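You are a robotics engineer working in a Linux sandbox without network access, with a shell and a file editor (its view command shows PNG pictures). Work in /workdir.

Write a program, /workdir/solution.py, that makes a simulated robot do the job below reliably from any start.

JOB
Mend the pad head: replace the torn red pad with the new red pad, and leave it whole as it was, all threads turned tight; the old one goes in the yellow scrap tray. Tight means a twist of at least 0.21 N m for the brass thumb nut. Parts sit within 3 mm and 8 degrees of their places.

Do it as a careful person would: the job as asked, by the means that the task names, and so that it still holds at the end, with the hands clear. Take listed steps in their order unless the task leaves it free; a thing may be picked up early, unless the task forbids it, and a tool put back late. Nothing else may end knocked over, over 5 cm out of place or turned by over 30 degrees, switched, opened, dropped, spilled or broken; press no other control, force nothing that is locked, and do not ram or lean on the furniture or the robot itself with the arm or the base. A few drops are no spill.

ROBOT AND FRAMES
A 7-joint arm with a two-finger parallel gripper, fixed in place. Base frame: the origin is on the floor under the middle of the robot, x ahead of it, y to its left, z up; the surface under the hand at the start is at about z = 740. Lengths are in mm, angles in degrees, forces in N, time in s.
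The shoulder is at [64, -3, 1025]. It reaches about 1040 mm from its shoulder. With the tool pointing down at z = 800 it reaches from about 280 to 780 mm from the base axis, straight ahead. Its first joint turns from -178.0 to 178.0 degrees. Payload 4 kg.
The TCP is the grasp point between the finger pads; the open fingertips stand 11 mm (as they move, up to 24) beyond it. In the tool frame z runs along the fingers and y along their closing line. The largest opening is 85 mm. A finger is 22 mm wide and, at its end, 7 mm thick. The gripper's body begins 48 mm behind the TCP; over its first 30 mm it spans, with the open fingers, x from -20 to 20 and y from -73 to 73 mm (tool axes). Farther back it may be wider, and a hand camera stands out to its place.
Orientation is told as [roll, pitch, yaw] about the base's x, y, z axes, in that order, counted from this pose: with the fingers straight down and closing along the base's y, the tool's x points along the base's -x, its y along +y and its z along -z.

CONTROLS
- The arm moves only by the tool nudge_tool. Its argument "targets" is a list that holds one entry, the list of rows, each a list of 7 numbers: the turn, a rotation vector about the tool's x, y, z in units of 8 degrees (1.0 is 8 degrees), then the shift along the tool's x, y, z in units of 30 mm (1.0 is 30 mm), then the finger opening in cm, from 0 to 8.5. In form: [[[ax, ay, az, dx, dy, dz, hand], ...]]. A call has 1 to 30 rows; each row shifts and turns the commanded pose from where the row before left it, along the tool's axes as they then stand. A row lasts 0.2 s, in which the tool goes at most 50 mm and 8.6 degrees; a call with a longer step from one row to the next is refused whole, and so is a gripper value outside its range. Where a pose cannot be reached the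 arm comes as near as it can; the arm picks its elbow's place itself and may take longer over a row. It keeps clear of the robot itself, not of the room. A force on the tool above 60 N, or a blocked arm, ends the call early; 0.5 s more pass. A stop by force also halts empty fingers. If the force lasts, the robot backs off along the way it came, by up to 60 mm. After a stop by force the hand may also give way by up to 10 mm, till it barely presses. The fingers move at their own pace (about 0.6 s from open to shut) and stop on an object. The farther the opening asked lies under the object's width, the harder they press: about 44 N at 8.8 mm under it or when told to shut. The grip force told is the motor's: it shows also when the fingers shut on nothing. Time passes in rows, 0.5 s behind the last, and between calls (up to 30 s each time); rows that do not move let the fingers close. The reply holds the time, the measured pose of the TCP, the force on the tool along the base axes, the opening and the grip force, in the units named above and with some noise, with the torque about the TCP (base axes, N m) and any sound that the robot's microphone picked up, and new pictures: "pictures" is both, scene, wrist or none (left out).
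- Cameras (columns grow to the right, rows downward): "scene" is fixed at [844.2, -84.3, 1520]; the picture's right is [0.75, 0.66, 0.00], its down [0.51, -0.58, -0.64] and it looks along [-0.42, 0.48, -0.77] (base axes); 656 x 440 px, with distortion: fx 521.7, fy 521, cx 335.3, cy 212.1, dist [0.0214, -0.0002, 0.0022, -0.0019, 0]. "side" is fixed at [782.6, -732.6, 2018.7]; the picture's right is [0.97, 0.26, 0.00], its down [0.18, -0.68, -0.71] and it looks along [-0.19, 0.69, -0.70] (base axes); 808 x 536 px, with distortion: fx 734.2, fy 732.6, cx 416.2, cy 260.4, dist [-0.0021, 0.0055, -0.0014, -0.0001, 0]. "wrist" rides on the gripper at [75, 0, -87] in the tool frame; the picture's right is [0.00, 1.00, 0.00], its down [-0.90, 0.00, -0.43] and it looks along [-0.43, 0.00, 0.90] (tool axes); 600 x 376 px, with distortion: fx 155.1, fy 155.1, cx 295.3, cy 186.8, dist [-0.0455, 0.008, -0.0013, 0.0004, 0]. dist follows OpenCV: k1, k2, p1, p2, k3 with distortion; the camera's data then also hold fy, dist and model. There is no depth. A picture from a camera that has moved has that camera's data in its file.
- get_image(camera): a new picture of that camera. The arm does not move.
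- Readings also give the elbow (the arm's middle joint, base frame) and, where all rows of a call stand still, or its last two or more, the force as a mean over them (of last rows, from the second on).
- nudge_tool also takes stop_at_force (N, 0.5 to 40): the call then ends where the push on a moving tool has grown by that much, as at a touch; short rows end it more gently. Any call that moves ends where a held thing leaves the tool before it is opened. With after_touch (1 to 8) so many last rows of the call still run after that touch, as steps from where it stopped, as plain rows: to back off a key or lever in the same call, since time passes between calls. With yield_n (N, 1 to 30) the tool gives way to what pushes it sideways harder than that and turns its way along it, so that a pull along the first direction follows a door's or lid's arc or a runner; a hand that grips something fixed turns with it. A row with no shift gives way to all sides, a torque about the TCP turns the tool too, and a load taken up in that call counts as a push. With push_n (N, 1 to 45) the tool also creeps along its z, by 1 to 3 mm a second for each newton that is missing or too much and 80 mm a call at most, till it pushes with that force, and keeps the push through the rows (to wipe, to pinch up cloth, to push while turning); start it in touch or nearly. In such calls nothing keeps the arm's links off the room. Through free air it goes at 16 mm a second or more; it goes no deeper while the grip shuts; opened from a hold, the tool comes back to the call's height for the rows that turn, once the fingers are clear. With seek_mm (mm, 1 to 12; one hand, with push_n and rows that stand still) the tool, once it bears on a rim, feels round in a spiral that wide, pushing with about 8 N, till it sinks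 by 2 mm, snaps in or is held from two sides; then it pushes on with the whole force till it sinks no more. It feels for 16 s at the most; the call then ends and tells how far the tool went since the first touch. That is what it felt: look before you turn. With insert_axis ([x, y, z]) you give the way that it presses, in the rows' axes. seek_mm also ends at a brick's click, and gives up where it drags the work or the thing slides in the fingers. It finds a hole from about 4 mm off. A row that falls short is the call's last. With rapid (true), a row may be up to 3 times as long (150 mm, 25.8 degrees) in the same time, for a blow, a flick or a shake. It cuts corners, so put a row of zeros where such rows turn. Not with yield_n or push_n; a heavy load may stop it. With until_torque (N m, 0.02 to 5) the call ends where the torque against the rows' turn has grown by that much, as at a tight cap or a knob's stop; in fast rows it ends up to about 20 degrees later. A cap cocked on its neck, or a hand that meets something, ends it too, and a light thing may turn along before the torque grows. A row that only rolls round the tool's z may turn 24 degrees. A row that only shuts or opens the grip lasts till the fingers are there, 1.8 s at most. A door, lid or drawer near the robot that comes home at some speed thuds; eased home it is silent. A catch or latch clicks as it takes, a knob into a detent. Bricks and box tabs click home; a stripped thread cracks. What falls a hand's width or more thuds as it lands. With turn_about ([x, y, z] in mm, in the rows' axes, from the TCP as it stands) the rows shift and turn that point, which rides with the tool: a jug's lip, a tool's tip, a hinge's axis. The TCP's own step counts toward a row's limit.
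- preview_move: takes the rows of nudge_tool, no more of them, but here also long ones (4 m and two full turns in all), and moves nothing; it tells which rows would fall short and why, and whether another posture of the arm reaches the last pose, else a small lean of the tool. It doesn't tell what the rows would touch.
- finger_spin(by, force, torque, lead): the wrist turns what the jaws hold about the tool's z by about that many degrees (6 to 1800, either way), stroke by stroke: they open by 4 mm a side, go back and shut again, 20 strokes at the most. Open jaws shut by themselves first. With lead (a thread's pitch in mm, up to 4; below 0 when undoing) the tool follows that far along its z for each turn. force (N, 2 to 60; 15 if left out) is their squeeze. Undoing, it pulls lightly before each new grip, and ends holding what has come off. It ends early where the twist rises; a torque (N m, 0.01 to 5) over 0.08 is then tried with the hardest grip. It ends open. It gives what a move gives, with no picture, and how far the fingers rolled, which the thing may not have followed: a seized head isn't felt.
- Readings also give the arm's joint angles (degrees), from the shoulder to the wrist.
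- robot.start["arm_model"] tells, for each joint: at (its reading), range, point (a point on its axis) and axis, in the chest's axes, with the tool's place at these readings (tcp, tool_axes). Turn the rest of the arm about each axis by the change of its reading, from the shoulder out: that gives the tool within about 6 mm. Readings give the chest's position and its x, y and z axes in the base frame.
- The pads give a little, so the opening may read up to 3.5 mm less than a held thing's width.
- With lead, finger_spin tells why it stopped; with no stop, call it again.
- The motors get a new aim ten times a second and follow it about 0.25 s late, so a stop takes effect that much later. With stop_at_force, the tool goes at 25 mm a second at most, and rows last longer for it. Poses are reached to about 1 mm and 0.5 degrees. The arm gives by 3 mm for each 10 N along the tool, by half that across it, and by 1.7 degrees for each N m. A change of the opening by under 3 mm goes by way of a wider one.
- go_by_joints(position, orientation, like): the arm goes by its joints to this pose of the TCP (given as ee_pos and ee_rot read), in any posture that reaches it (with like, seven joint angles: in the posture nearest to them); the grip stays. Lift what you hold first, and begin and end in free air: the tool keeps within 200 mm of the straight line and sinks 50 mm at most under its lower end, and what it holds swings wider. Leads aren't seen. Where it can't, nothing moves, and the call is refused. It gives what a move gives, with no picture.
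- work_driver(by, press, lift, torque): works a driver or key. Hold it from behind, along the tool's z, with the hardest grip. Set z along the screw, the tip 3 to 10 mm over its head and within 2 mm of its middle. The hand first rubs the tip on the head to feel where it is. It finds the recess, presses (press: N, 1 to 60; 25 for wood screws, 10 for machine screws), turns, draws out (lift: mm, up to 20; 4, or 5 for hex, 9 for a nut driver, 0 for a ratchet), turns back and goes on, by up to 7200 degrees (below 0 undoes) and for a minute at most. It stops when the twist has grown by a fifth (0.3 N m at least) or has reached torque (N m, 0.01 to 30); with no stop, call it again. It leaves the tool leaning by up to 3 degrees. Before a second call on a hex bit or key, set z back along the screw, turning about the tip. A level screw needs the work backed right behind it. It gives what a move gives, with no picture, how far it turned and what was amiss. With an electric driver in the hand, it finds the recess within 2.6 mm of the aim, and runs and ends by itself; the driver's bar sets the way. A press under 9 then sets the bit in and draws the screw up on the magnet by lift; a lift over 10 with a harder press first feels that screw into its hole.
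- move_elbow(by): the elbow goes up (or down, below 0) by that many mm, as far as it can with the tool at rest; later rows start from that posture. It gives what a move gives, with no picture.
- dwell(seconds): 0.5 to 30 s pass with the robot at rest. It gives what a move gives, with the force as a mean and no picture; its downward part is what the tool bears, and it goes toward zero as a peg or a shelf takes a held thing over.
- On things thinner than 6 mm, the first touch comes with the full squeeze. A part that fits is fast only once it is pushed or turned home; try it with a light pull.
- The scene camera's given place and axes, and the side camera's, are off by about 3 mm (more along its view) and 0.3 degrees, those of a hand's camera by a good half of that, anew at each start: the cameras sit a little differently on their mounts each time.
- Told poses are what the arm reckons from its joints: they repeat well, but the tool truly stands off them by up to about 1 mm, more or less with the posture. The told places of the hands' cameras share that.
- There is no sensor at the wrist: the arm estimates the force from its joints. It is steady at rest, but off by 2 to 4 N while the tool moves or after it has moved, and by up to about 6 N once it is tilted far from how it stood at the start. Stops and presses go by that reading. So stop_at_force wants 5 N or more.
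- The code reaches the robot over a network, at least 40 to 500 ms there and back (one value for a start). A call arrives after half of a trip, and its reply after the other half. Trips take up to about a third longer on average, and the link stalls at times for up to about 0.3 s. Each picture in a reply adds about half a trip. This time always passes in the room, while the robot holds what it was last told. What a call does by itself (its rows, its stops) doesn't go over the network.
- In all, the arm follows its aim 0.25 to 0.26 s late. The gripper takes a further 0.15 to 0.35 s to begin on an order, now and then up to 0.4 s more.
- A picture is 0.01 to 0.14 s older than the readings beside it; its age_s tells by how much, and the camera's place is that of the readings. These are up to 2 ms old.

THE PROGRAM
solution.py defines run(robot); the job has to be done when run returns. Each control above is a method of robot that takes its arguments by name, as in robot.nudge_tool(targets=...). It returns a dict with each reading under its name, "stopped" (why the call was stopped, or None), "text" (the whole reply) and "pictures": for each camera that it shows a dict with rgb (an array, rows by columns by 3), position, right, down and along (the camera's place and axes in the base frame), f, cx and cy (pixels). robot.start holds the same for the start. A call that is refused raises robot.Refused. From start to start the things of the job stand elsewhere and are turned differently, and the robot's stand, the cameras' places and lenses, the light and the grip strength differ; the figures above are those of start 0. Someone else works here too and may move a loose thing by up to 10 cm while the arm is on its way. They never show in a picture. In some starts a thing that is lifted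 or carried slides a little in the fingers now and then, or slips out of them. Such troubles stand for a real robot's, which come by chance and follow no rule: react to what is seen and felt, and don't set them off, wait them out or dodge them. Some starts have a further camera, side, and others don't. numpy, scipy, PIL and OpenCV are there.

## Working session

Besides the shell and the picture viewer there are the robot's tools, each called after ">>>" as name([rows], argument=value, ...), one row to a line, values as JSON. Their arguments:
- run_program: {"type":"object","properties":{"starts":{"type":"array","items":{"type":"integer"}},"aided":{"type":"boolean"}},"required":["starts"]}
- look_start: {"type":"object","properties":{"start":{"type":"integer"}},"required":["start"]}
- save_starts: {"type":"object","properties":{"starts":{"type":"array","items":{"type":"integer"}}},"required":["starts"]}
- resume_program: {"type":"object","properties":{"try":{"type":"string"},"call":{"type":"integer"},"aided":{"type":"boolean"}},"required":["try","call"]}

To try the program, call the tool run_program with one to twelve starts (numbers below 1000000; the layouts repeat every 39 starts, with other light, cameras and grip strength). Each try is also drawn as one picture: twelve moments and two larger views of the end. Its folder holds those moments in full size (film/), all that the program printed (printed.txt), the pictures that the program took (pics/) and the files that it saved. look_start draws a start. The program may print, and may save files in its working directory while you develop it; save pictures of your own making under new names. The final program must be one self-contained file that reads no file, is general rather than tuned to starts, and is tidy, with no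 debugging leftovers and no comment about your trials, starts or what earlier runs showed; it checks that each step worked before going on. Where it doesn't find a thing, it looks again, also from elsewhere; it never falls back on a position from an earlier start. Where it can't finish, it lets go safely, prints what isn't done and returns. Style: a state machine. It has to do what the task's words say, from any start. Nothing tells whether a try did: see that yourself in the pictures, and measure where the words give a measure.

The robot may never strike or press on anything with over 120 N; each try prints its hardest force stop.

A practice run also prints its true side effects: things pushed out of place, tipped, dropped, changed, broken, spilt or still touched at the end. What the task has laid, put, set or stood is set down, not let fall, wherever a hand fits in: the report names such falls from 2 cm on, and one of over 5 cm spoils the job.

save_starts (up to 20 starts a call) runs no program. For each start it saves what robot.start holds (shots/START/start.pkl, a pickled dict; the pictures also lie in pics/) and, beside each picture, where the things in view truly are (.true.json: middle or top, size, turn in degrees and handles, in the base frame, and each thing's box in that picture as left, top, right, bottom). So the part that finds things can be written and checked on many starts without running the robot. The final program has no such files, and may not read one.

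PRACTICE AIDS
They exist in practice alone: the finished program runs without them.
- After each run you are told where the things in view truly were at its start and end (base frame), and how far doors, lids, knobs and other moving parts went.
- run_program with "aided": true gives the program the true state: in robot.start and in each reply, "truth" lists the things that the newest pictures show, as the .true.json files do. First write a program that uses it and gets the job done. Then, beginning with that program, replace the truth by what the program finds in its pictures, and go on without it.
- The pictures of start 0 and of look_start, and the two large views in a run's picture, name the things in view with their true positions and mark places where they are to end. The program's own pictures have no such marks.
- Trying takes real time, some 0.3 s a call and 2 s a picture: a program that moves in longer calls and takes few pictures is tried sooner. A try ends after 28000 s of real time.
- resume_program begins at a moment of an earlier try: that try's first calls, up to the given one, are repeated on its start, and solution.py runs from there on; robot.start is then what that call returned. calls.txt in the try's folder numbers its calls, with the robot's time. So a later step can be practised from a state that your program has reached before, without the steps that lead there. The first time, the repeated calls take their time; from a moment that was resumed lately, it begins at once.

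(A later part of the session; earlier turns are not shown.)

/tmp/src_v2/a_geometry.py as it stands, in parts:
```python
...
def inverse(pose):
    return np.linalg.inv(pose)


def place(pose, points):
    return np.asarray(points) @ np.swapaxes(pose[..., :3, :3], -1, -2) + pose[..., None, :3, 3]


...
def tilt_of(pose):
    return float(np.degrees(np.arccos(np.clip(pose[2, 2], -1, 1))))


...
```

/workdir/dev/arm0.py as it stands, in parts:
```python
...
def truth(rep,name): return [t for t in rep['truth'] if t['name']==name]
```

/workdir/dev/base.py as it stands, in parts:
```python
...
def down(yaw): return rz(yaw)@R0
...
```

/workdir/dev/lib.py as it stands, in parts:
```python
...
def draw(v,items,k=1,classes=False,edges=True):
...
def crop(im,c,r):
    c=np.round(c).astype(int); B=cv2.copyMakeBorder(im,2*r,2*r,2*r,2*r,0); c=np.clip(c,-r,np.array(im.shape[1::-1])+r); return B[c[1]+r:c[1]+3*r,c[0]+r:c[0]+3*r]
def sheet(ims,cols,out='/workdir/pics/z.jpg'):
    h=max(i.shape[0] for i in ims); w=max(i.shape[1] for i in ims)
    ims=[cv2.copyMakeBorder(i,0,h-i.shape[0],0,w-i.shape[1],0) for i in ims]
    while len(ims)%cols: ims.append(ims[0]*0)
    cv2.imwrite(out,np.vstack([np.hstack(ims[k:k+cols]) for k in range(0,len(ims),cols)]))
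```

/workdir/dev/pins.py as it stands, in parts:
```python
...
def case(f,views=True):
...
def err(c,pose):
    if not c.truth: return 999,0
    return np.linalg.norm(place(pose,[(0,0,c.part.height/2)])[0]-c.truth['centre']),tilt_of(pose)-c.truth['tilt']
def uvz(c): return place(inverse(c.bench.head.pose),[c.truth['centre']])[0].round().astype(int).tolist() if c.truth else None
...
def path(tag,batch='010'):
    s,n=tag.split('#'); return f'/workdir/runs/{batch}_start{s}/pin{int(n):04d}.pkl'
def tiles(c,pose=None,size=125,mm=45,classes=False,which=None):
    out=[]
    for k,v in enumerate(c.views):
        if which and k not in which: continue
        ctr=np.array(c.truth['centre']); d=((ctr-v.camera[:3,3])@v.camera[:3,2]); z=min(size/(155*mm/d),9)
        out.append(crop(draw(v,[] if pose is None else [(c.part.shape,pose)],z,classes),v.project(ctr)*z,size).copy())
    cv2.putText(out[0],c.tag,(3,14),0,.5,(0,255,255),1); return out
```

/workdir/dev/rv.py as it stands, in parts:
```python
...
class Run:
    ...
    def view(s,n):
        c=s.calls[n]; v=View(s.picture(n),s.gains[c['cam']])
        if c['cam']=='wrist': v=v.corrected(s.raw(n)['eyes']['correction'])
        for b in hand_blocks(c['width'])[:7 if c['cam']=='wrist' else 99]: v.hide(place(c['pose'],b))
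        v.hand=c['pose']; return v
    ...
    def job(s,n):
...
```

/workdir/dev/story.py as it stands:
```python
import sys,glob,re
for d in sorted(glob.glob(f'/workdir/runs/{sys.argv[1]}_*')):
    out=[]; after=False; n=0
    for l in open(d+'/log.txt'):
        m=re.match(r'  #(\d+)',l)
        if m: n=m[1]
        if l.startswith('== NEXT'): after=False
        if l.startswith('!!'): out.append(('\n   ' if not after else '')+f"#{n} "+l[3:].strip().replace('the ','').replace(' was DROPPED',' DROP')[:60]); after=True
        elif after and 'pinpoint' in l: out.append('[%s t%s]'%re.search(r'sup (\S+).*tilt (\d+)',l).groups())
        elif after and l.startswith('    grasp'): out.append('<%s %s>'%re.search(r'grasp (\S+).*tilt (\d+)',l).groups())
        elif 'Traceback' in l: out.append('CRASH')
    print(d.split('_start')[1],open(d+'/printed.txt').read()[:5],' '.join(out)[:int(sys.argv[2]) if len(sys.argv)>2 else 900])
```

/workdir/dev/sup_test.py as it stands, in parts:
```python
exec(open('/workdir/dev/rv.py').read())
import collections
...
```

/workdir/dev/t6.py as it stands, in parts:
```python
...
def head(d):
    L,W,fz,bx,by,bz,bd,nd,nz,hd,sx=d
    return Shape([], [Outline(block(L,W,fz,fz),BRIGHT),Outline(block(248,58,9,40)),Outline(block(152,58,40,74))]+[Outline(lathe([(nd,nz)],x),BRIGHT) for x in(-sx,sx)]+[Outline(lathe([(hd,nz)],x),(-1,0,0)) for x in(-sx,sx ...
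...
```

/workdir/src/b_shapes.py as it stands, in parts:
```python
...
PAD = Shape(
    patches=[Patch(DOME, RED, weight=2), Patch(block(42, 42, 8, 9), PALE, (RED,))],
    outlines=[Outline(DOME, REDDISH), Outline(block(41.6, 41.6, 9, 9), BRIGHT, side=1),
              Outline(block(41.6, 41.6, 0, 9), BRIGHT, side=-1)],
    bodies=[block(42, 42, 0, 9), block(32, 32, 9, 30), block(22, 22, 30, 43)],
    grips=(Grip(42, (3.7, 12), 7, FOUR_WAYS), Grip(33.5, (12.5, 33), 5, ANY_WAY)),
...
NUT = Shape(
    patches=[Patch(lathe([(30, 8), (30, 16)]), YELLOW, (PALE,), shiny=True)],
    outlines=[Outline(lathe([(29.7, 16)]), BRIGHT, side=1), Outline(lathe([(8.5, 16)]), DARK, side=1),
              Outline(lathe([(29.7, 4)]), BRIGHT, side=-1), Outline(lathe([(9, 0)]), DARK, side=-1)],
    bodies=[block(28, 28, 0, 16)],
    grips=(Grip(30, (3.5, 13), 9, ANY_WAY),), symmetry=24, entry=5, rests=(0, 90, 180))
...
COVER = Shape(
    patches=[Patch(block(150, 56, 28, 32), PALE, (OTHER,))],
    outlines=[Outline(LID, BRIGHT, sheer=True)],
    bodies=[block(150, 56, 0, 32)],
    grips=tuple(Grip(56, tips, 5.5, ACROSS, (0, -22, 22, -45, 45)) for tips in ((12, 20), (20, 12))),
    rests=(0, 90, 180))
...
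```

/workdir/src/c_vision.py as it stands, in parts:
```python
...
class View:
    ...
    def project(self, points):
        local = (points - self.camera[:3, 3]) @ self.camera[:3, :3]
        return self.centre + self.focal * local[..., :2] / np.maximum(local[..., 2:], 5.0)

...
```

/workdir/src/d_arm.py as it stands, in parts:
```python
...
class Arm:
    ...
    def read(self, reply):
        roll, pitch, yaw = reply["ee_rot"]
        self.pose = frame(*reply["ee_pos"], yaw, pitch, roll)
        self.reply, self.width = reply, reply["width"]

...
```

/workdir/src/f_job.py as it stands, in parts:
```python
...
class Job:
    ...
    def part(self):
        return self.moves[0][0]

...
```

View /workdir/pics/z.jpg

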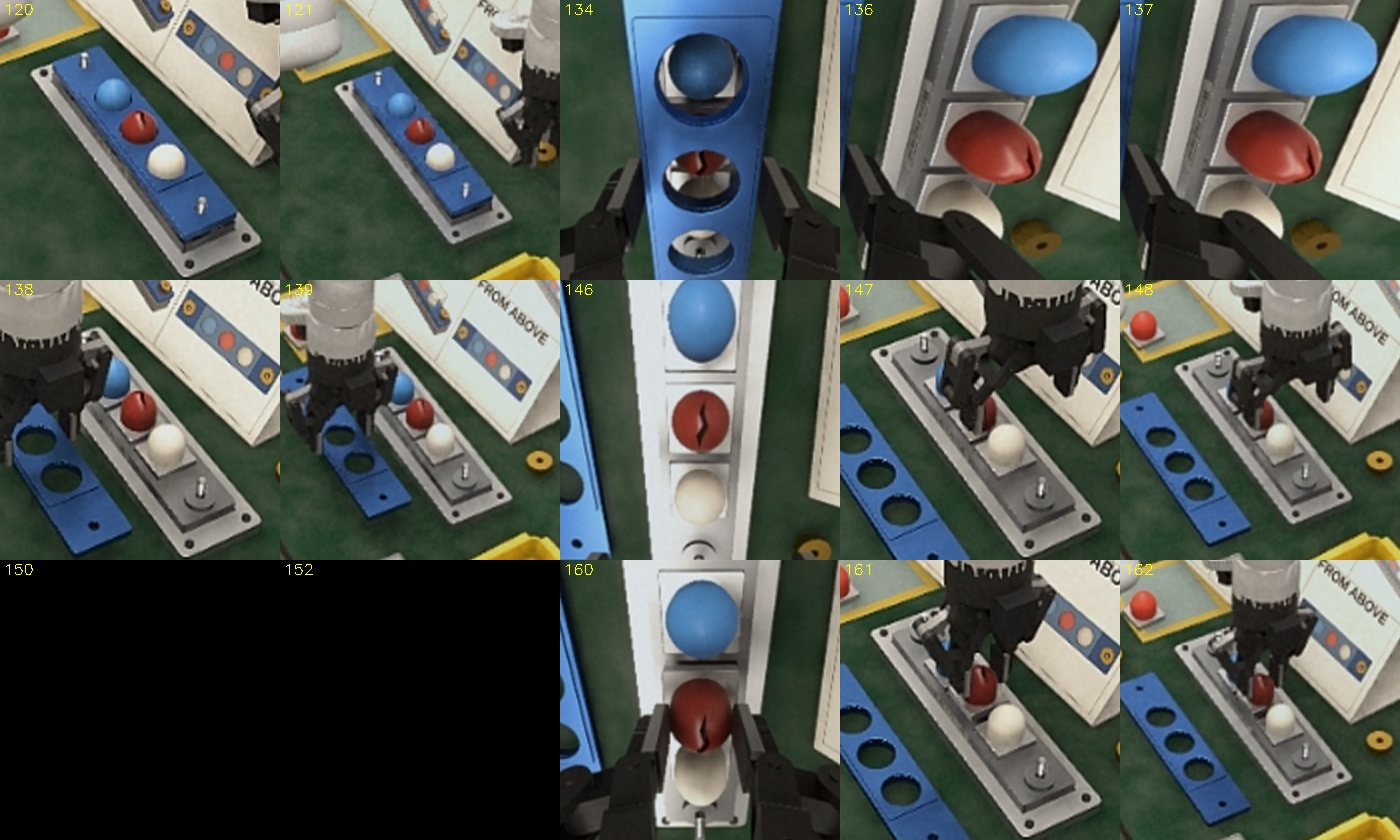

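```bash
cd /workdir; export OMP_NUM_THREADS=1; grep -H "SLID" runs/011_*/log.txt runs/013_*/log.txt | sed 's/runs.//; s/.log.txt: *SLID//; s/  */ /g' | cut -c1-100; grep -H "held thing left" runs/01[0123]_*/log.txt | sed 's/runs.//; s/.log.txt: *//' | sed -E 's/ r\[.*stopped//' | cut -c1-110; cat > /tmp/a.py <<'E'
exec(open('/workdir/dev/rv.py').read())
r=Run('013_start74'); j=r.job(160); h=j.bench.head.pose
ims=[]
for n in (160,164,165,166):
    v=r.view(n); w=r.calls[n]['cam']=='wrist'; k=3.5 if w else 2; im=draw(v,[(PAD,v.hand@j.arm.hold)] if w else [],k); im=crop(im,v.project((v.hand@j.arm.hold)[:3,3]+(0,0,20) if w else h[:3,3]+(0,0,35))*k,150).copy(); cv2.putText(im,str(n),(3,14),0,.5,(0,255,255),1); ims.append(im)
sheet(ims,4)
E
python3 /tmp/a.py
```

```text
011_start52 dust cover [-0.22 -0.28 0.26 0.45 0.17 0.03]
011_start52 thumb nut [-0.92 -0.77 -0.84 0.1 1.49 -0.66]
011_start52 thumb nut [-0.39 -0.68 -0.71 0.2 0.34 -0.23]
011_start52 clamp plate [ 0.04 -1.17 0.25 -0.63 -0.16 -0.08]
011_start52 torn pad [ 1.12 -0.02 -1.79 -0.12 -1.12 2.06]
011_start52 new pad [ 0.79 0.37 -1.29 -0.39 1.59 -0.67]
011_start54 dust cover [-0.04 -0.47 0.07 0.76 0.31 0.06]
011_start54 dust cover [-0.24 0.11 0.24 -0.19 -0.27 -0.07]
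011_start54 thumb nut [-0.78 -0.64 -0.79 -0.25 0.62 0.09]
011_start54 thumb nut [-0.32 -0.37 -1.4 -0.17 1.39 0.33]
011_start54 torn pad [ 0.26 -0.19 -4.25 1.24 3.7 0.38]
011_start55 dust cover [-0.51 -0.28 0.53 0.4 -0.17 -0.06]
011_start55 thumb nut [ 0.3 -0.59 0.36 1.15 -0.76 0.07]
011_start55 thumb nut [ 0.93 0.86 0.12 -1.17 -1. 0.01]
011_start55 new pad [ 0.32 -1.11 -5.05 2.14 0.99 -0.56]
011_start56 dust cover [-0.16 -0.26 0.33 0.4 0.28 0.05]
011_start56 dust cover [-0.28 0.07 -0.14 -0.14 -0.34 0. ]
011_start56 thumb nut [-0.26 -0.64 -0.31 0.15 -0.82 -0.27]
011_start56 thumb nut [-0.53 -0.25 -0.77 -0.51 1.08 -0.66]
011_start56 clamp plate [-0.21 -1.15 0.18 0.99 -0.29 -0.06]
011_start56 torn pad [ 0.06 0.21 -0.04 -0.23 -3.43 1.89]
011_start56 dust cover [ 0.21 -0.13 0.28 0.22 0.27 0.07]
011_start56 dust cover [ 0.31 -0.19 0.65 0.32 0.31 0.1 ]
011_start56 dust cover [-0.1 0.35 -0.42 -0.64 -0.11 -0.11]
011_start57 thumb nut [-0.51 -0.52 -0.98 -0.25 1.66 -0.18]
011_start57 clamp plate [ 0.42 0.55 0.46 0.14 -0.05 -0.13]
011_start57 dust cover [-0.13 -0.24 0.33 0.39 0.26 0.03]
011_start58 dust cover [-0.66 0.12 -2.62 -0.16 0.19 0.25]
011_start58 thumb nut [-1.24 -0. -1.36 -0.9 0.48 0.8 ]
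011_start58 thumb nut [-0.33 -0.08 -0.23 -0. -1.2 0.45]
011_start58 thumb nut [-1.5 0.34 -1.06 -0.18 -0.36 0.31]
011_start58 clamp plate [-0.39 -0.66 -0.14 -0.69 -0.07 -0.03]
011_start58 torn pad [-0.24 0.16 0.24 -0.4 -4.63 2. ]
011_start58 clamp plate [-0.13 0.92 -5.77 -2.72 -0.08 -0.15]
011_start58 dust cover [ 0.12 -0.22 0.12 0.33 0.32 0.12]
011_start58 dust cover [ 0.13 0.3 0.01 -0.57 -0.37 -0.1 ]
011_start58 dust cover [ 0.09 -0.15 0.04 0.25 0.29 0.11]
011_start58 dust cover [ 0.72 -0.1 0. 0.2 0.19 0.08]
011_start60 dust cover [-0.76 -0.1 0.56 0.15 0.02 0.06]
011_start60 thumb nut [-0.7 0.61 -0.31 -0.31 -0.28 -0.01]
011_start60 thumb nut [-0.29 0.43 -0.08 -0.4 -1.58 -0.07]
011_start60 torn pad [-0.77 0.43 0.66 -0.73 -1.91 1.94]
011_start60 new pad [ 0.45 -0.12 -1.4 -0.49 -1.08 -0.24]
011_start60 new pad [-0.32 -0.01 -0.39 0.59 5.78 -0.21]
011_start62 thumb nut [-0.01 -0.69 -1.11 -0.2 1.82 -0.13]
011_start62 thumb nut [-0.25 1.15 0.25 -0.76 -1.14 0.03]
011_start62 clamp plate [ 0.59 1.08 -0.24 -0.13 -0.06 -0.03]
011_start62 torn pad [-0.78 0.34 -4.3 -0.23 8.81 0.62]
011_start62 clamp plate [-0.26 -0.67 0.25 -0.03 -0.23 -0.03]
011_start62 dust cover [ 0.53 0.07 0.73 -0.1 -0.04 -0.02]
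011_start63 dust cover [-0.41 -0.31 0.27 0.51 0.18 0.17]
011_start63 dust cover [-0.18 0.77 0.42 -1.23 -0.05 -0.01]
011_start63 dust cover [-0.07 -0.8 -0. 1.29 -0.14 -0.11]
011_start63 dust cover [-0. 0.81 -0.25 -1.3 0.12 0.03]
011_start63 dust cover [ 0.09 -0.73 0.24 1.14 -0.2 -0.1 ]
011_start63 dust cover [ 0.11 0.72 0.2 -1.16 0.25 0.12]
011_start63 dust cover [-0.33 -0.75 -0.21 1.18 -0.16 -0.08]
011_start63 dust cover [ 0.06 0.69 -0.22 -1.12 0.14 0.1 ]
011_start63 dust cover [ 0.05 -0.71 0.28 1.11 -0.15 -0.08]
011_start63 dust cover [-0.02 0.66 -0.49 -1.06 0.17 0.02]
011_start63 dust cover [-0.03 -0.8 0.35 1.24 -0.13 -0.07]
011_start63 dust cover [ 0.07 0.75 0.18 -1.24 0.21 0.11]
011_start63 dust cover [-0.03 -0.66 0.02 1.05 -0.32 -0.08]
011_start63 dust cover [ 0.05 0.76 -0.26 -1.25 0.28 0.07]
011_start63 dust cover [ 0.2 -0.97 -0.07 1.54 -0.22 -0.09]
011_start63 dust cover [-0.25 1.04 -0.26 -1.69 0.28 0.05]
011_start63 dust cover [ 0.03 -0.84 0.27 1.31 -0.24 -0.06]
011_start63 dust cover [ 0.03 0.59 -0.24 -0.98 0.2 0.11]
011_start63 dust cover [ 0.18 -0.66 0.2 1.03 -0.21 -0.01]
011_start63 dust cover [-0.53 0.63 0.14 -1.05 0.23 -0. ]
011_start63 dust cover [ 0.46 -0.58 -0.06 0.92 -0.21 -0.06]
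011_start63 dust cover [ 0.1 0.79 -0.23 -1.3 0.09 0.12]
011_start63 dust cover [-0.32 -0.23 0.09 0.3 0.01 0.03]
011_start63 dust cover [ 0.12 -0.7 -0.04 1.11 -0.23 -0.21]
011_start63 dust cover [-0.29 0.82 -0.19 -1.35 0.33 0.16]
011_start63 dust cover [ 0.3 -0.83 0.37 1.28 -0.23 -0.12]
011_start63 dust cover [-0.14 0.74 -0.03 -1.23 0.18 0.09]
011_start63 dust cover [ 0.09 -0.67 -0.09 1.06 -0.15 -0.02]
011_start63 dust cover [-0.36 0.64 -0.22 -1.06 0.19 0.01]
011_start63 dust cover [ 0.64 -0.03 0.35 -0.02 -0.24 0.02]
011_start63 dust cover [-0.3 -0.61 0.14 0.95 0.02 -0.1 ]
011_start63 dust cover [-0.03 0.69 -0.44 -1.16 0.14 0.09]
011_start63 dust cover [ 0.05 -0.79 0.25 1.22 -0.15 -0.08]
011_start63 dust cover [-0.01 0.6 -0.26 -1. 0.17 0.14]
011_start63 dust cover [ 0.19 -0.73 0.05 1.17 -0.17 -0.11]
011_start63 dust cover [-0.32 0.89 -0.29 -1.49 0.12 0.1 ]
011_start63 dust cover [ 0.2 -0.87 0.46 1.35 -0.1 -0.07]
011_start63 dust cover [-0.08 0.51 -0.31 -0.88 0.13 0.05]
011_start63 thumb nut [-0.39 -0.52 -1.29 -0.44 -0.14 -0.01]
011_start63 thumb nut [-0.13 -0.56 -1.2 -0.04 -0.99 -0.11]
011_start63 clamp plate [-0.09 -0.79 -0.04 0.09 -0.03 -0.11]
011_start63 torn pad [ 0.08 -0.39 -3.39 0.25 3.52 0.6 ]
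011_start64 dust cover [-0.28 -0.3 0.16 0.36 0.21 0.13]
011_start64 thumb nut [-0.58 -0.17 -1.35 -0.2 -0.01 -0.17]
011_start64 thumb nut [-0.86 -0.41 -1.02 0.01 -0.6 0.05]
011_start64 thumb nut [ 1.83 0.29 -0.78 -0.44 -0.53 -0.16]
011_start64 clamp plate [-0.44 -0.78 -0.3 -0.62 -0.1 -0.08]
011_start64 torn pad [-0.05 -0.19 -2.74 0.87 3.66 -0.08]
011_start64 thumb nut [-0.39 -0.42 0.11 0.17 -1.36 0.09]
011_start64 dust cover [ 1.01 -0.18 -0.14 0.27 0.12 -0.07]
011_start64 dust cover [ 0.88 0.18 -0.18 -0.31 -0.03 0.03]
011_start64 dust cover [ 1. -0.06 0.34 0.14 0.03 -0.06]
011_start64 dust cover [-0.64 -0.09 0.21 0.15 0.12 0.09]
011_start64 dust cover [ 1.15 0.02 0.15 -0.04 0.08 -0.03]
011_start64 dust cover [ 0.57 0.1 -0.48 -0.16 0.09 0.02]
011_start64 dust cover [ 2.47 0.07 -0.88 -0.12 -2.78 -0.02]
011_start64 dust cover [ 1.2 -0.19 0.45 0.33 -0.12 -0.03]
011_start64 dust cover [ 2.73 0.2 0.17 -0.31 -3. 0.06]
011_start64 dust cover [-1.52 -0.1 -0.3 0.16 0.06 0.06]
011_start64 dust cover [ 0.36 -0.42 -2.37 0.67 -4.48 -0.05]
011_start64 dust cover [ 1.73 0.21 0.16 -0.32 -2.08 0.02]
011_start64 dust cover [ 0.68 -0.06 0.38 0.08 -0.12 -0.05]
011_start64 dust cover [ 2.31 -0.2 0.45 0.32 -2.8 0.02]
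011_start64 dust cover [ 0.78 0.21 -1.99 -0.2 -4.17 0.12]
011_start64 dust cover [ 0.14 -0.17 0.2 0.28 -2.57 0. ]
011_start64 dust cover [ 1.77 -0.13 0.55 0.22 -1.7 0.03]
011_start64 dust cover [-1.18 0.01 -0.26 -0.02 0.01 -0.06]
011_start64 dust cover [ 0.68 -0.27 -0.42 0.45 0.13 0.09]
011_start64 dust cover [ 1.84 0.22 0.57 -0.39 -1.37 -0.09]
011_start64 dust cover [ 0.3 0.14 -0.04 -0.35 0.32 0.02]
011_start66 dust cover [-0.26 0.27 0.04 -0.44 0.07 -0.09]
011_start66 thumb nut [-0.63 0.73 -1.16 0.07 0.66 0.31]
011_start66 thumb nut [-0.63 -0.4 0.41 -0.05 -1.06 -0.05]
011_start66 thumb nut [-0.8 0.43 -1.44 -0.49 -0.67 -0.05]
011_start66 torn pad [-0.88 0.63 -4.44 -0.53 7.29 0.37]
011_start66 clamp plate [-0.52 0.54 -0.38 0.38 -0.1 0. ]
011_start66 thumb nut [-0.41 -0.4 0.01 -0.08 -1.4 -0.35]
011_start67 dust cover [-0.39 0.27 0.46 -0.32 -0.11 -0.31]
011_start67 thumb nut [-1. -0.28 -0.77 0.2 1.47 0.52]
011_start67 thumb nut [ 0.01 -0.28 -1.14 -0.09 -0.49 -0.22]
011_start67 thumb nut [-1.15 1. -0.21 -0.45 0.07 0.22]
011_start67 clamp plate [ 0.8 -0.04 0. -0.15 -0.22 -0.08]
011_start67 torn pad [-0.49 0.83 -3.58 -1.04 6.3 -0.11]
013_start39 dust cover [-0.66 0.48 0.32 -0.75 0.31 0.09]
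013_start39 thumb nut [-0.25 0.68 -1.15 -0.46 0.17 0.49]
013_start39 thumb nut [-0.11 0.44 -1.02 -0.63 0.14 0.19]
013_start39 torn pad [ 0.39 0.06 -1.31 -0.86 -1.14 1.89]
013_start39 new pad [-0.76 0.11 -1.18 -0.42 2.61 0.62]
013_start42 thumb nut [-0.99 -0.25 -0.55 -0.24 0.29 -0.25]
013_start42 thumb nut [ 0.72 -0.59 0.36 0.12 -1.8 0.15]
013_start42 thumb nut [-0.74 -0.21 -1.28 0.29 0.22 -0.46]
013_start42 clamp plate [-0.43 -1.28 -0.86 -0.84 0.08 0.08]
013_start42 torn pad [ 0.34 -0.21 -0.19 -1.05 -4.69 -0.36]
013_start42 new pad [ 0.2 -0.5 -2.5 -0.12 3.88 0.32]
013_start49 dust cover [ 0.44 -0.47 0.53 0.77 -0.07 0.02]
013_start49 thumb nut [-1.59 0.08 -1.21 -0.43 0.13 -0.43]
013_start49 thumb nut [-1.68 0.29 -0.98 -0.06 -0.37 0.45]
013_start49 clamp plate [-0.61 -0.17 -0.33 -0. -0.26 -0.02]
013_start49 torn pad [-1.15 -0.17 1.06 -0.16 -4.41 0.28]
013_start49 new pad [-0.76 0.81 -1.31 0.08 3.6 -0.8 ]
013_start49 new pad [ 0.79 -0.24 0.39 0.12 -0.06 -1.36]
013_start49 new pad [-0.72 0.42 -0.92 0.02 1.36 -0.54]
013_start49 new pad [-0.05 -0.14 0.02 1.34 0.43 0.05]
013_start49 clamp plate [-0.1 1.19 -7.91 -0.95 -0.35 -0.07]
013_start49 dust cover [ 0.36 -0.19 -0.27 0.3 0.28 0.12]
013_start49 dust cover [-0.4 0.03 -0.08 -0.03 -0.14 -0.16]
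013_start49 dust cover [-0.03 0.28 -0.47 -0.47 0.2 -0.08]
013_start61 dust cover [-0.31 0.2 0.65 -0.45 -0.18 -0.03]
013_start61 dust cover [-0.44 0.26 -0.7 -0.42 0.12 0.06]
013_start61 thumb nut [-0.26 0.37 -0.85 -0.34 -0.03 -0.43]
013_start61 thumb nut [-0.34 0.29 0.04 -0.04 -1.62 -0.31]
013_start61 thumb nut [ 0.01 0.64 -0.24 -0.46 -1.37 -0.07]
013_start61 thumb nut [-0.61 0.14 -0.18 -0.04 -0.43 0. ]
013_start61 clamp plate [-0.62 0.94 -0.47 0.64 -0.1 -0.04]
013_start61 torn pad [ 0.05 0.35 -1.09 -0.18 -1.77 1.08]
013_start61 new pad [-0.47 0.28 -0.05 0.37 -2. -0.41]
013_start68 dust cover [ 0.45 -0.23 0.71 0.22 -0.01 0.12]
013_start68 thumb nut [-0.04 -0.01 -1.34 -0.29 -0.34 0.09]
013_start68 clamp plate [-0.74 -0.83 -0.73 -0.08 0.2 0.34]
013_start68 torn pad [ 0.01 -0.55 -1.54 0.11 -1.25 1.4 ]
013_start68 new pad [ 0.84 -0.49 -1.09 0.17 2.03 -0.3 ]
013_start68 dust cover [ 0.08 0.14 1.02 -0.24 -0.16 -0.08]
013_start68 dust cover [ 0.25 0.16 0.95 -0.23 -0.08 -0.06]
013_start68 dust cover [ 0.52 0.04 1.06 -0.08 -0.08 -0.14]
013_start68 dust cover [-0.6 0.14 -0.38 -0.26 0.12 0.11]
013_start69 dust cover [-0.6 -0.33 0.44 0.48 0.19 0.03]
013_start69 thumb nut [-1.57 -0.35 -1.74 -0.03 0.35 -0.57]
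013_start69 thumb nut [-0.93 -0.08 -0.94 -0.37 0.48 -0.14]
013_start69 thumb nut [ 0.44 -0.72 0.32 0.22 -0.53 -0.04]
013_start69 torn pad [ 0.03 0.28 -4.57 0.65 7.91 -1.46]
013_start69 dust cover [ 0.08 -0.21 1.02 0.29 -0.04 -0.04]
013_start71 dust cover [ 0.14 0.39 0.86 -0.47 -0.16 -0.05]
013_start71 dust cover [-0.71 0.18 -0.61 -0.17 0.15 0.01]
013_start71 thumb nut [-0.54 0.46 0.05 -0.28 -1.09 0.31]
013_start71 thumb nut [-0.17 0.35 -0.73 -0.61 -0.23 0.05]
013_start71 clamp plate [-0.61 0.16 0.06 -0.23 -0.08 0.15]
013_start71 torn pad [-6.07 0.08 5.48 0.6 9.29 0.43]
013_start73 dust cover [ 0.06 0.39 0.72 -0.49 -0.27 0.05]
013_start73 thumb nut [-0.33 0.59 -1.01 -0.66 0.63 0.37]
013_start73 thumb nut [-0.87 -0.13 0.19 0.14 -1.11 -0.03]
013_start73 thumb nut [-1.11 0.89 -1.62 -0.72 -0.49 -0.24]
013_start73 thumb nut [-0.48 -0.5 0.03 0.23 -0.92 0.24]
013_start73 clamp plate [-0.5 0.27 -0.64 0.41 -0.06 0.01]
013_start73 torn pad [-0.32 0.57 -1.77 0.07 -1. -2.97]
013_start74 thumb nut [ 0.21 -0.58 -1.39 -0.04 0.34 -0.01]
013_start74 thumb nut [-1.33 -0.24 -1.94 0.28 0.23 -0.2 ]
013_start74 thumb nut [ 0.33 -0.73 -0.88 0.06 -0.32 -0.69]
013_start74 clamp plate [ 0.01 -0.91 0.02 -0.41 -0.12 -0.1 ]
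013_start74 torn pad [-5.48 0.78 -9.58 2.91 12.85 2.02]
013_start74 clamp plate [ 1.02 0.42 -0.06 1.32 -12.82 -0.73]
013_start76 dust cover [-0.37 -0.26 0.71 0.32 -0.12 -0.08]
013_start76 dust cover [-0.36 0.32 -0.48 -0.55 0.1 0.11]
013_start76 thumb nut [-0.54 0.48 -1.18 -0.57 0.13 -0.27]
013_start76 thumb nut [-0.8 -0.55 -1.85 0.13 -1.17 0.2 ]
013_start76 thumb nut [-1.06 0.35 -0.9 -0.72 0.9 -0.03]
013_start76 clamp plate [-0.35 -0.71 -0.13 -0.22 -0.23 -0.07]
013_start76 torn pad [-1.15 -0.03 -0.03 -0.76 -1.14 1.19]
013_start77 thumb nut [-0.45 -0.27 -0.97 -0.46 0.28 0.08]
013_start77 clamp plate [ 0.75 0.71 -0.69 0.54 -0.17 -0.06]
013_start77 torn pad [ 0.45 -0.05 -5.61 0.14 8.89 -0.73]
013_start77 dust cover [ 0.26 -0.3 0.08 0.49 0.22 0.01]
013_start77 dust cover [-0.4 0.15 -0.17 -0.25 -0.06 -0.02]
013_start77 dust cover [ 0.58 0.11 0.39 -0.21 -0.09 -0.06]
013_start99 dust cover [-0.31 -0.28 0.28 0.47 0.05 -0. ]
013_start99 thumb nut [-2.3 0.76 -1.48 0.29 1.63 -0.19]
013_start99 thumb nut [ 0. -0.73 0.07 0. -1.7 0.2 ]
013_start99 thumb nut [-0.49 0.21 -1.16 -0.26 -1.11 0.21]
013_start99 clamp plate [-0.64 -0.33 -0.11 0.55 -0.1 -0.05]
013_start99 torn pad [-0.39 -0.04 -3.05 0.36 2.98 -0.62]
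010_start26#39 nudge29  t84.8 p[557.9, 304.2, 819.9] in row 29: the held thing left the tool; the commanded po
011_start64#697 nudge21  t1514.9 p[403.7, 506.6, 827.6] in row 12: the held thing left the tool; the commanded
012_start10#200 nudge7 {'stop_at_force': 16} t476.6 p[498.5, 435.1, 839.2] in row 7: the held thing left the t
012_start22#363 nudge27  t879.0 p[363.9, 571.7, 815.0] in row 12: the held thing left the tool; the commanded 
012_start33#332 nudge11  t871.1 p[450.1, 523.4, 839.3] in row 9: the held thing left the tool; the commanded p
013_start69#83 nudge26  t237.0 p[85.8, 550.8, 818.1] in row 26: the held thing left the tool; the commanded po
013_start71#158 nudge6 {'stop_at_force': 16} t423.5 p[573.9, 431.9, 816.1] in row 6: the held thing left the t
013_start74#259 nudge11  t573.1 p[509.0, 283.8, 840.4] in row 6: the held thing left the tool; the commanded p
013_start76#224 nudge13 {'stop_at_force': 16} t555.9 p[566.1, 454.0, 795.2] in row 13: the held thing left the
```

View /workdir/pics/z.jpg

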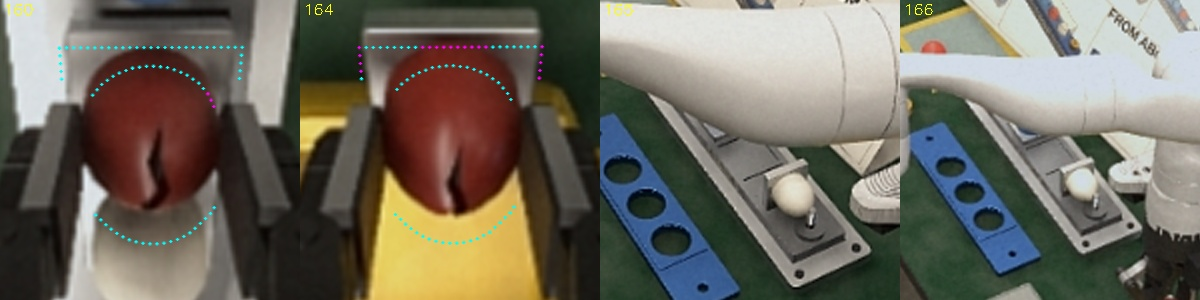

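```bash
cd /workdir; export OMP_NUM_THREADS=1
cp -r src /tmp/src_v3; cat > /tmp/a.py <<'E'
exec(open('/workdir/dev/pins.py').read())
ims=[]
import glob
tags=['9#505','10#362','22#417','8#338','31#331']
tags=['3#'+str(int(sorted(glob.glob('runs/012_start3/pin*'))[k][-8:-4])) for k in (1,)]+tags+['36#'+str(int(sorted(glob.glob('runs/012_start36/pin*'))[-1][-8:-4]))]
for t in tags:
    c=case(path(t,'012')); print(t,c.part.name,uvz(c),c.truth['tilt'],c.truth['yaw'],'fit',round(c.support,2),round(tilt_of(c.pose)),np.round(err(c,c.pose)))
    ims+=tiles(c,c.pose,size=105,mm={NUT.entry:35}.get(c.part.shape.entry,55) if c.part.shape in (NUT,) or c.part.shape is PAD else 150) if False else tiles(c,c.pose,size=105,mm=35 if c.part.shape is NUT else 55 if c.part.shape is PAD else 150)
sheet(ims,8)
E
python3 /tmp/a.py
```

```text
3#117 thumb nut [-118, 101, 7] 180 -60.0 fit 1.28 178 [ 2. -2.]
9#505 thumb nut [205, 104, 15] 90 -156.0 fit 0.99 19 [190. -71.]
10#362 torn pad [-15, -14, 43] 96 96.0 fit 0.07 0 [598. -96.]Traceback (most recent call last):
  File "/tmp/a.py", line 8, in <module>
    ims+=tiles(c,c.pose,size=105,mm={NUT.entry:35}.get(c.part.shape.entry,55) if c.part.shape in (NUT,) or c.part.shape is PAD else 150) if False else tiles(c,c.pose,size=105,mm=35 if c.part.shape is NUT else 55 if c.part.shape is PAD else 150)
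                                                                                                                                                       ~~~~~^^^^^^^^^^^^^^^^^^^^^^^^^^^^^^^^^^^^^^^^^^^^^^^^^^^^^^^^^^^^^^^^^^^^^^^^^^^^^^^^^^^^^^^^
  File "<string>", line 41, in tiles
  File "<string>", line 24, in draw
cv2.error: OpenCV(4.12.0) /io/opencv/modules/imgproc/src/resize.cpp:4211: error: (-215:Assertion failed) inv_scale_x > 0 in function 'resize'
```

View /workdir/pics/z.jpg

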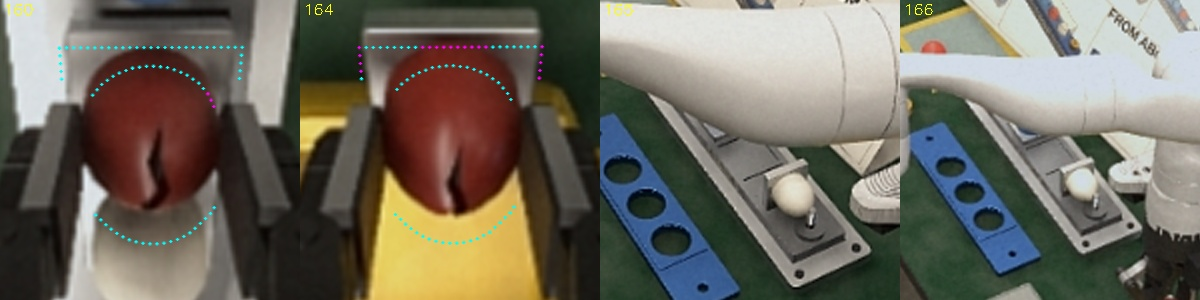

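```bash
cd /workdir; export OMP_NUM_THREADS=1; cat dev/pin_test.py; cat > dev/badpins.py <<'E'
exec(open('/workdir/dev/pins.py').read())
seen={}
for f in sorted(glob.glob(f'/workdir/runs/{sys.argv[1]}_*/pin*.pkl')):
    c=case(f,False)
    if not c.truth or np.linalg.norm(c.near[:2,3]-c.truth['centre'][:2])>70: continue
    e=err(c,c.pose)
    if e[0]>4 or abs(e[1])>8 or c.support<0.9:
        k=(c.tag.split('#')[0],str(c.truth['centre'])); seen[k]=seen.get(k,0)+1
        if seen[k]==1: print(c.tag,c.part.name,uvz(c),c.truth['tilt'],'| fit',round(c.support,2),round(tilt_of(c.pose)),np.round(e))
E
python3 dev/badpins.py 012; python3 dev/story.py 012 420 | grep -A1 -E "^(3|9|36|26) "
```

```text
exec(open('/workdir/dev/pins.py').read())
from multiprocessing import Pool
cv2.setNumThreads(1)
def one(f):
    c=case(f); t=time.process_time(); p,s=c.job.pinpoint(c.part,c.views,c.near); e=err(c,p)
    far=np.linalg.norm(c.near[:2,3]-c.truth['centre'][:2]) if c.truth else 999
    return c.tag,c.part.name,uvz(c),c.truth and c.truth['tilt'],round(far),round(s,2),round(e[0],1),round(e[1]),round(time.process_time()-t,1)
fs=pickle.load(open('dev/cases.pkl','rb')) if len(sys.argv)<2 else files(sys.argv[1])
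res=Pool(2).map(one,fs,1); good=[r for r in res if r[6]<3.5 and abs(r[7])<8]
print(len(good),'good of',len(res),'cpu max',max(r[-1] for r in res)); print('lowest good',sorted((r[5],r[0]) for r in good)[:8])
for r in res:
    if r not in good and (r[4]<110 or r[5]>0.55): print(*r)
012/10#0112 dust cover [-212, -130, 74] 90 | fit 0.68 90 [3. 0.]
012/10#0332 torn pad [-15, -14, 43] 96 | fit 0.66 97 [2. 1.]
012/20#0175 clamp plate [-1, -40, 23] 43 | fit 0.83 39 [ 1. -4.]
012/20#0502 dust cover [-4, -7, 59] 4 | fit 0.53 8 [12.  4.]
012/22#0373 new pad [-264, 26, 16] 105 | fit 0.55 102 [ 2. -3.]
012/26#0184 torn pad [95, 128, 17] 106 | fit 0.83 106 [ 3. -0.]
012/3#0145 thumb nut [-22, -189, 14] 90 | fit 0.81 32 [  3. -58.]
012/31#0287 clamp plate [0, -12, 52] 54 | fit 0.18 6 [ 60. -48.]
012/36#0050 dust cover [77, 72, 16] 0 | fit 1.09 170 [ 28. 170.]
012/8#0176 clamp plate [0, 0, 37] 0 | fit 0.88 1 [1. 1.]
012/8#0294 clamp plate [21, -28, 41] 61 | fit 0.19 24 [ 34. -37.]
012/9#0239 clamp plate [0, 0, 37] 0 | fit 0.85 0 [0. 0.]
26 Done: 
   #166 SCRAP: torn pad DROP [0.65 t102] [0.83 t106] <w42 70> <w42 0> #204 PICK: torn pad isn't where it was [1.37 t0] <w42 0> 
--
3 Stopp 
   #78 PARK: thumb nut DROP [1.27 t178] <w30 150> #106 PICK: hand finds no room to take thumb nut [1.28 t178] <w30 130> #135 PARK: thumb nut didn't come to rest as expected [0.81 t32] <w30 10> #147 PICK: thumb nut isn't where it was [0.79 t38] [1.00 t15] #173 PICK: hand finds no room to take thumb nut [0.98 t18] #183 PICK: hand finds no room to take thumb nut [0.95 t18] #193 PICK: hand finds no room to take thumb nu
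--
36 Stopp 
   #40 PARK: dust cover DROP [1.09 t170] <w56 130> #56 PICK: fingers didn't close on dust cover [1.27 t0] <w56 10> #71 PICK: fingers met something at dust cover [1.25 t0] <w56 10> #85 PICK: fingers met something at dust cover [1.28 t0] <w56 10> #100 PICK: fingers met something at dust cover [1.41 t0] <w56 10> #114 PICK: fingers met something at dust cover [1.39 t0] <w56 10> #128 PICK: fingers met something at dust c
--
9 Stopp 
   #40 PARK: dust cover DROP [1.46 t180] [1.51 t180] <w56 130> #75 PARK: nothing bears dust cover #85 PARK: nothing bears dust cover #95 PARK: nothing bears dust cover <w56 40> #109 PICK: arm stopped short: stopped in row 2: force on tool pas [1.23 t0] <w56 0> 
```

```bash
cd /workdir; export OMP_NUM_THREADS=1; cat > dev/showpins.py <<'E'
exec(open('/workdir/dev/pins.py').read())
ims=[]
for t in sys.argv[2:]:
    c=case(path(t,sys.argv[1]))
    ims+=tiles(c,c.pose,size=100,mm=32 if c.part.shape is NUT else 50 if c.part.shape is PAD else 130)
sheet(ims,8)
E
ls runs/012_start3/pin* | head -8 | tr '\n' ' '; python3 dev/showpins.py 012 10#332 22#373 3#145 3#173 8#294 31#287 36#50 20#502; awk '/== LOCATE dust cover call 5[0-9]/{c=1} c' runs/012_start36/log.txt | grep -v quality | sed -n '9,22p' | cut -c1-200; grep -m3 "T leaflet" runs/012_start36/log.txt; grep "LEAFLET" runs/012_start36/log.txt
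```

```text
runs/012_start3/pin0088.pkl runs/012_start3/pin0117.pkl runs/012_start3/pin0145.pkl runs/012_start3/pin0158.pkl runs/012_start3/pin0173.pkl runs/012_start3/pin0183.pkl runs/012_start3/pin0193.pkl runs/012_start3/pin0204.pkl   #66 nudge9  t141.1 p[568.7, 316.3, 870.2] r[0.1, -0.1, -154.9] F[-0.68, 0.67, -0.59] Tz-0.06 w85.1 g0.1 j3 20.7 j7 4.0 e1301 
  #67 nudge1 {'pictures': 'wrist'} t141.9 p[568.7, 316.3, 870.2] r[0.1, -0.1, -154.9] F[-0.65, 0.81, -2.15] Tz-0.05 w85.1 g0.2 j3 20.7 j7 4.0 e1301 
    pinpoint dust cover sup 1.27 [571.88 320.34 739.9  -45.     0.     0.  ] tilt 0 cpu 4.1
== PICK dust cover call 67 t 141.9 cpu 21
    grasp w56 (20, 12) tilt 10 [ 2.4   0.   41.41  0.   10.    0.  ] open 66
  #68 nudge21  t153.2 p[577.7, 313.9, 813.3] r[-0.1, 9.9, -44.9] F[0.4, -1.5, 2.3] Tz-0.02 w66.1 g0.2 j3 -9.9 j7 108.1 e1264 
  #69 nudge1 {'pictures': 'wrist'} t154.0 p[577.8, 314.0, 813.6] r[0.0, 9.9, -44.9] F[-0.18, -1.55, 2.01] Tz-0.01 w66.1 g0.1 j3 -9.8 j7 108.0 e1265 
    fit COVER n1 sup 0.97 step [-0.07  0.7   0.    0.    0.    0.02] -> [572.33 320.88 739.9  -44.98   0.     0.  ]
  #70 nudge2  t155.1 p[576.5, 315.7, 806.8] r[-0.1, 9.9, -44.9] F[-0.1, 0.0, 1.9] Tz0.1 w66.1 g0.0 j3 -9.9 j7 107.9 e1262 
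  #71 nudge6 {'stop_at_force': 8.0} t157.0 p[575.0, 318.2, 791.4] r[-0.2, 9.9, -44.9] F[0.8, -0.1, 3.3] Tz-0.12 w66.4 g0.8 j3 -10.0 j7 107.7 e1254 stopped in row 6: the force on the tool changed by as
!! PICK: the fingers met something at the dust cover
== RECOVER dust cover call 71 t 157.0 cpu 23
  #72 nudge2  t158.4 p[575.0, 318.2, 791.8] r[-0.2, 9.9, -44.9] F[1.01, -0.09, 1.58] Tz0.0 w85.1 g0.0 j3 -10.0 j7 107.7 e1254 
      T white printing pad [500.0, 291.0, 783.0] yaw -45.0 tilt 0 z [762.0, 805.0]
      T leaflet [554.0, 555.0, 873.0] yaw -30.0 tilt 0 z [740.0, 1005.0]
    quality LEAFLET 1.00 [520.93 469.87 740.   -30.51   0.     0.  ]
    fit LEAFLET n5 sup 0.47 step [-13.3   -4.54   0.     0.     0.     1.65] -> [507.16 472.71 740.   -28.86   0.     0.  ]
    quality LEAFLET 0.98 [507.16 472.71 740.   -28.86   0.     0.  ]
```

View /workdir/pics/z.jpg

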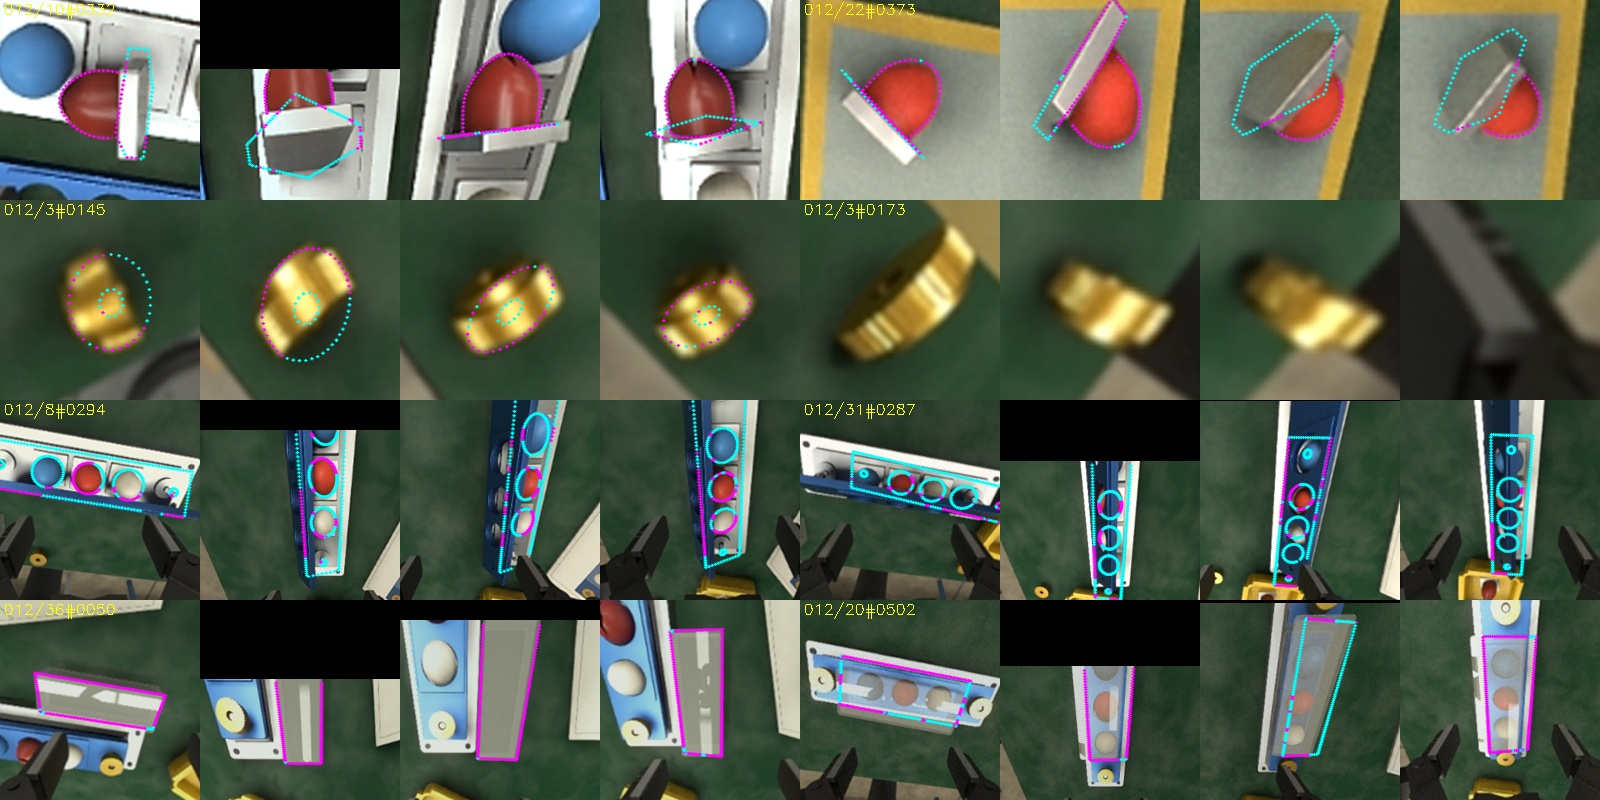

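```bash
cd /workdir; export OMP_NUM_THREADS=1; cat > /tmp/a.py <<'E'
exec(open('/workdir/dev/rv.py').read())
for f in sorted(glob.glob('runs/012_start36/pin*'))[:5]:
    c=case('/workdir/'+f,False); print(c.tag,uvz(c),c.truth['tilt'],c.truth['yaw'],place(inverse(c.bench.head.pose)@c.pose,[(0,0,16)])[0],round(c.support,2))
r=Run('012_start36'); v=r.view(69); j=r.job(69)
c=case(path('36#67','012'))
sheet([crop(draw(v,[(COVER,c.pose)],2.5),v.project(c.pose[:3,3])*2.5,200)]+tiles(c,c.pose,size=200,mm=110,which=(0,2,3)),4)
E
python3 /tmp/a.py; grep -B1 "met something" runs/012_start36/log.txt | grep nudge | cut -c1-110 | head -4
```

```text
012/36#0050 [77, 72, 16] 0 -45.0 [77.74 68.96 43.62] 1.09
012/36#0067 [77, 72, 16] 0 -45.0 [77.71 71.23 16.  ] 1.27
012/36#0081 [77, 72, 16] 0 -45.0 [77.63 71.28 16.  ] 1.25
012/36#0096 [77, 72, 16] 0 -45.0 [77.63 71.53 16.  ] 1.28
012/36#0110 [77, 72, 16] 0 -45.0 [77.67 71.45 16.  ] 1.41
  #71 nudge6 {'stop_at_force': 8.0} t157.0 p[575.0, 318.2, 791.4] r[-0.2, 9.9, -44.9] F[0.8, -0.1, 3.3] Tz-0.1
  #85 nudge6 {'stop_at_force': 8.0} t190.7 p[575.1, 318.1, 791.1] r[-0.3, 9.7, -44.9] F[0.8, -0.9, 2.6] Tz-0.0
  #100 nudge6 {'stop_at_force': 8.0} t231.8 p[574.6, 317.8, 791.6] r[0.1, 9.8, -45.0] F[0.0, -1.3, 5.0] Tz-0.1
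  #114 nudge6 {'stop_at_force': 8.0} t262.0 p[575.3, 318.1, 791.3] r[-0.3, 10.1, -45.0] F[-0.9, -0.7, 2.8] Tz-
```

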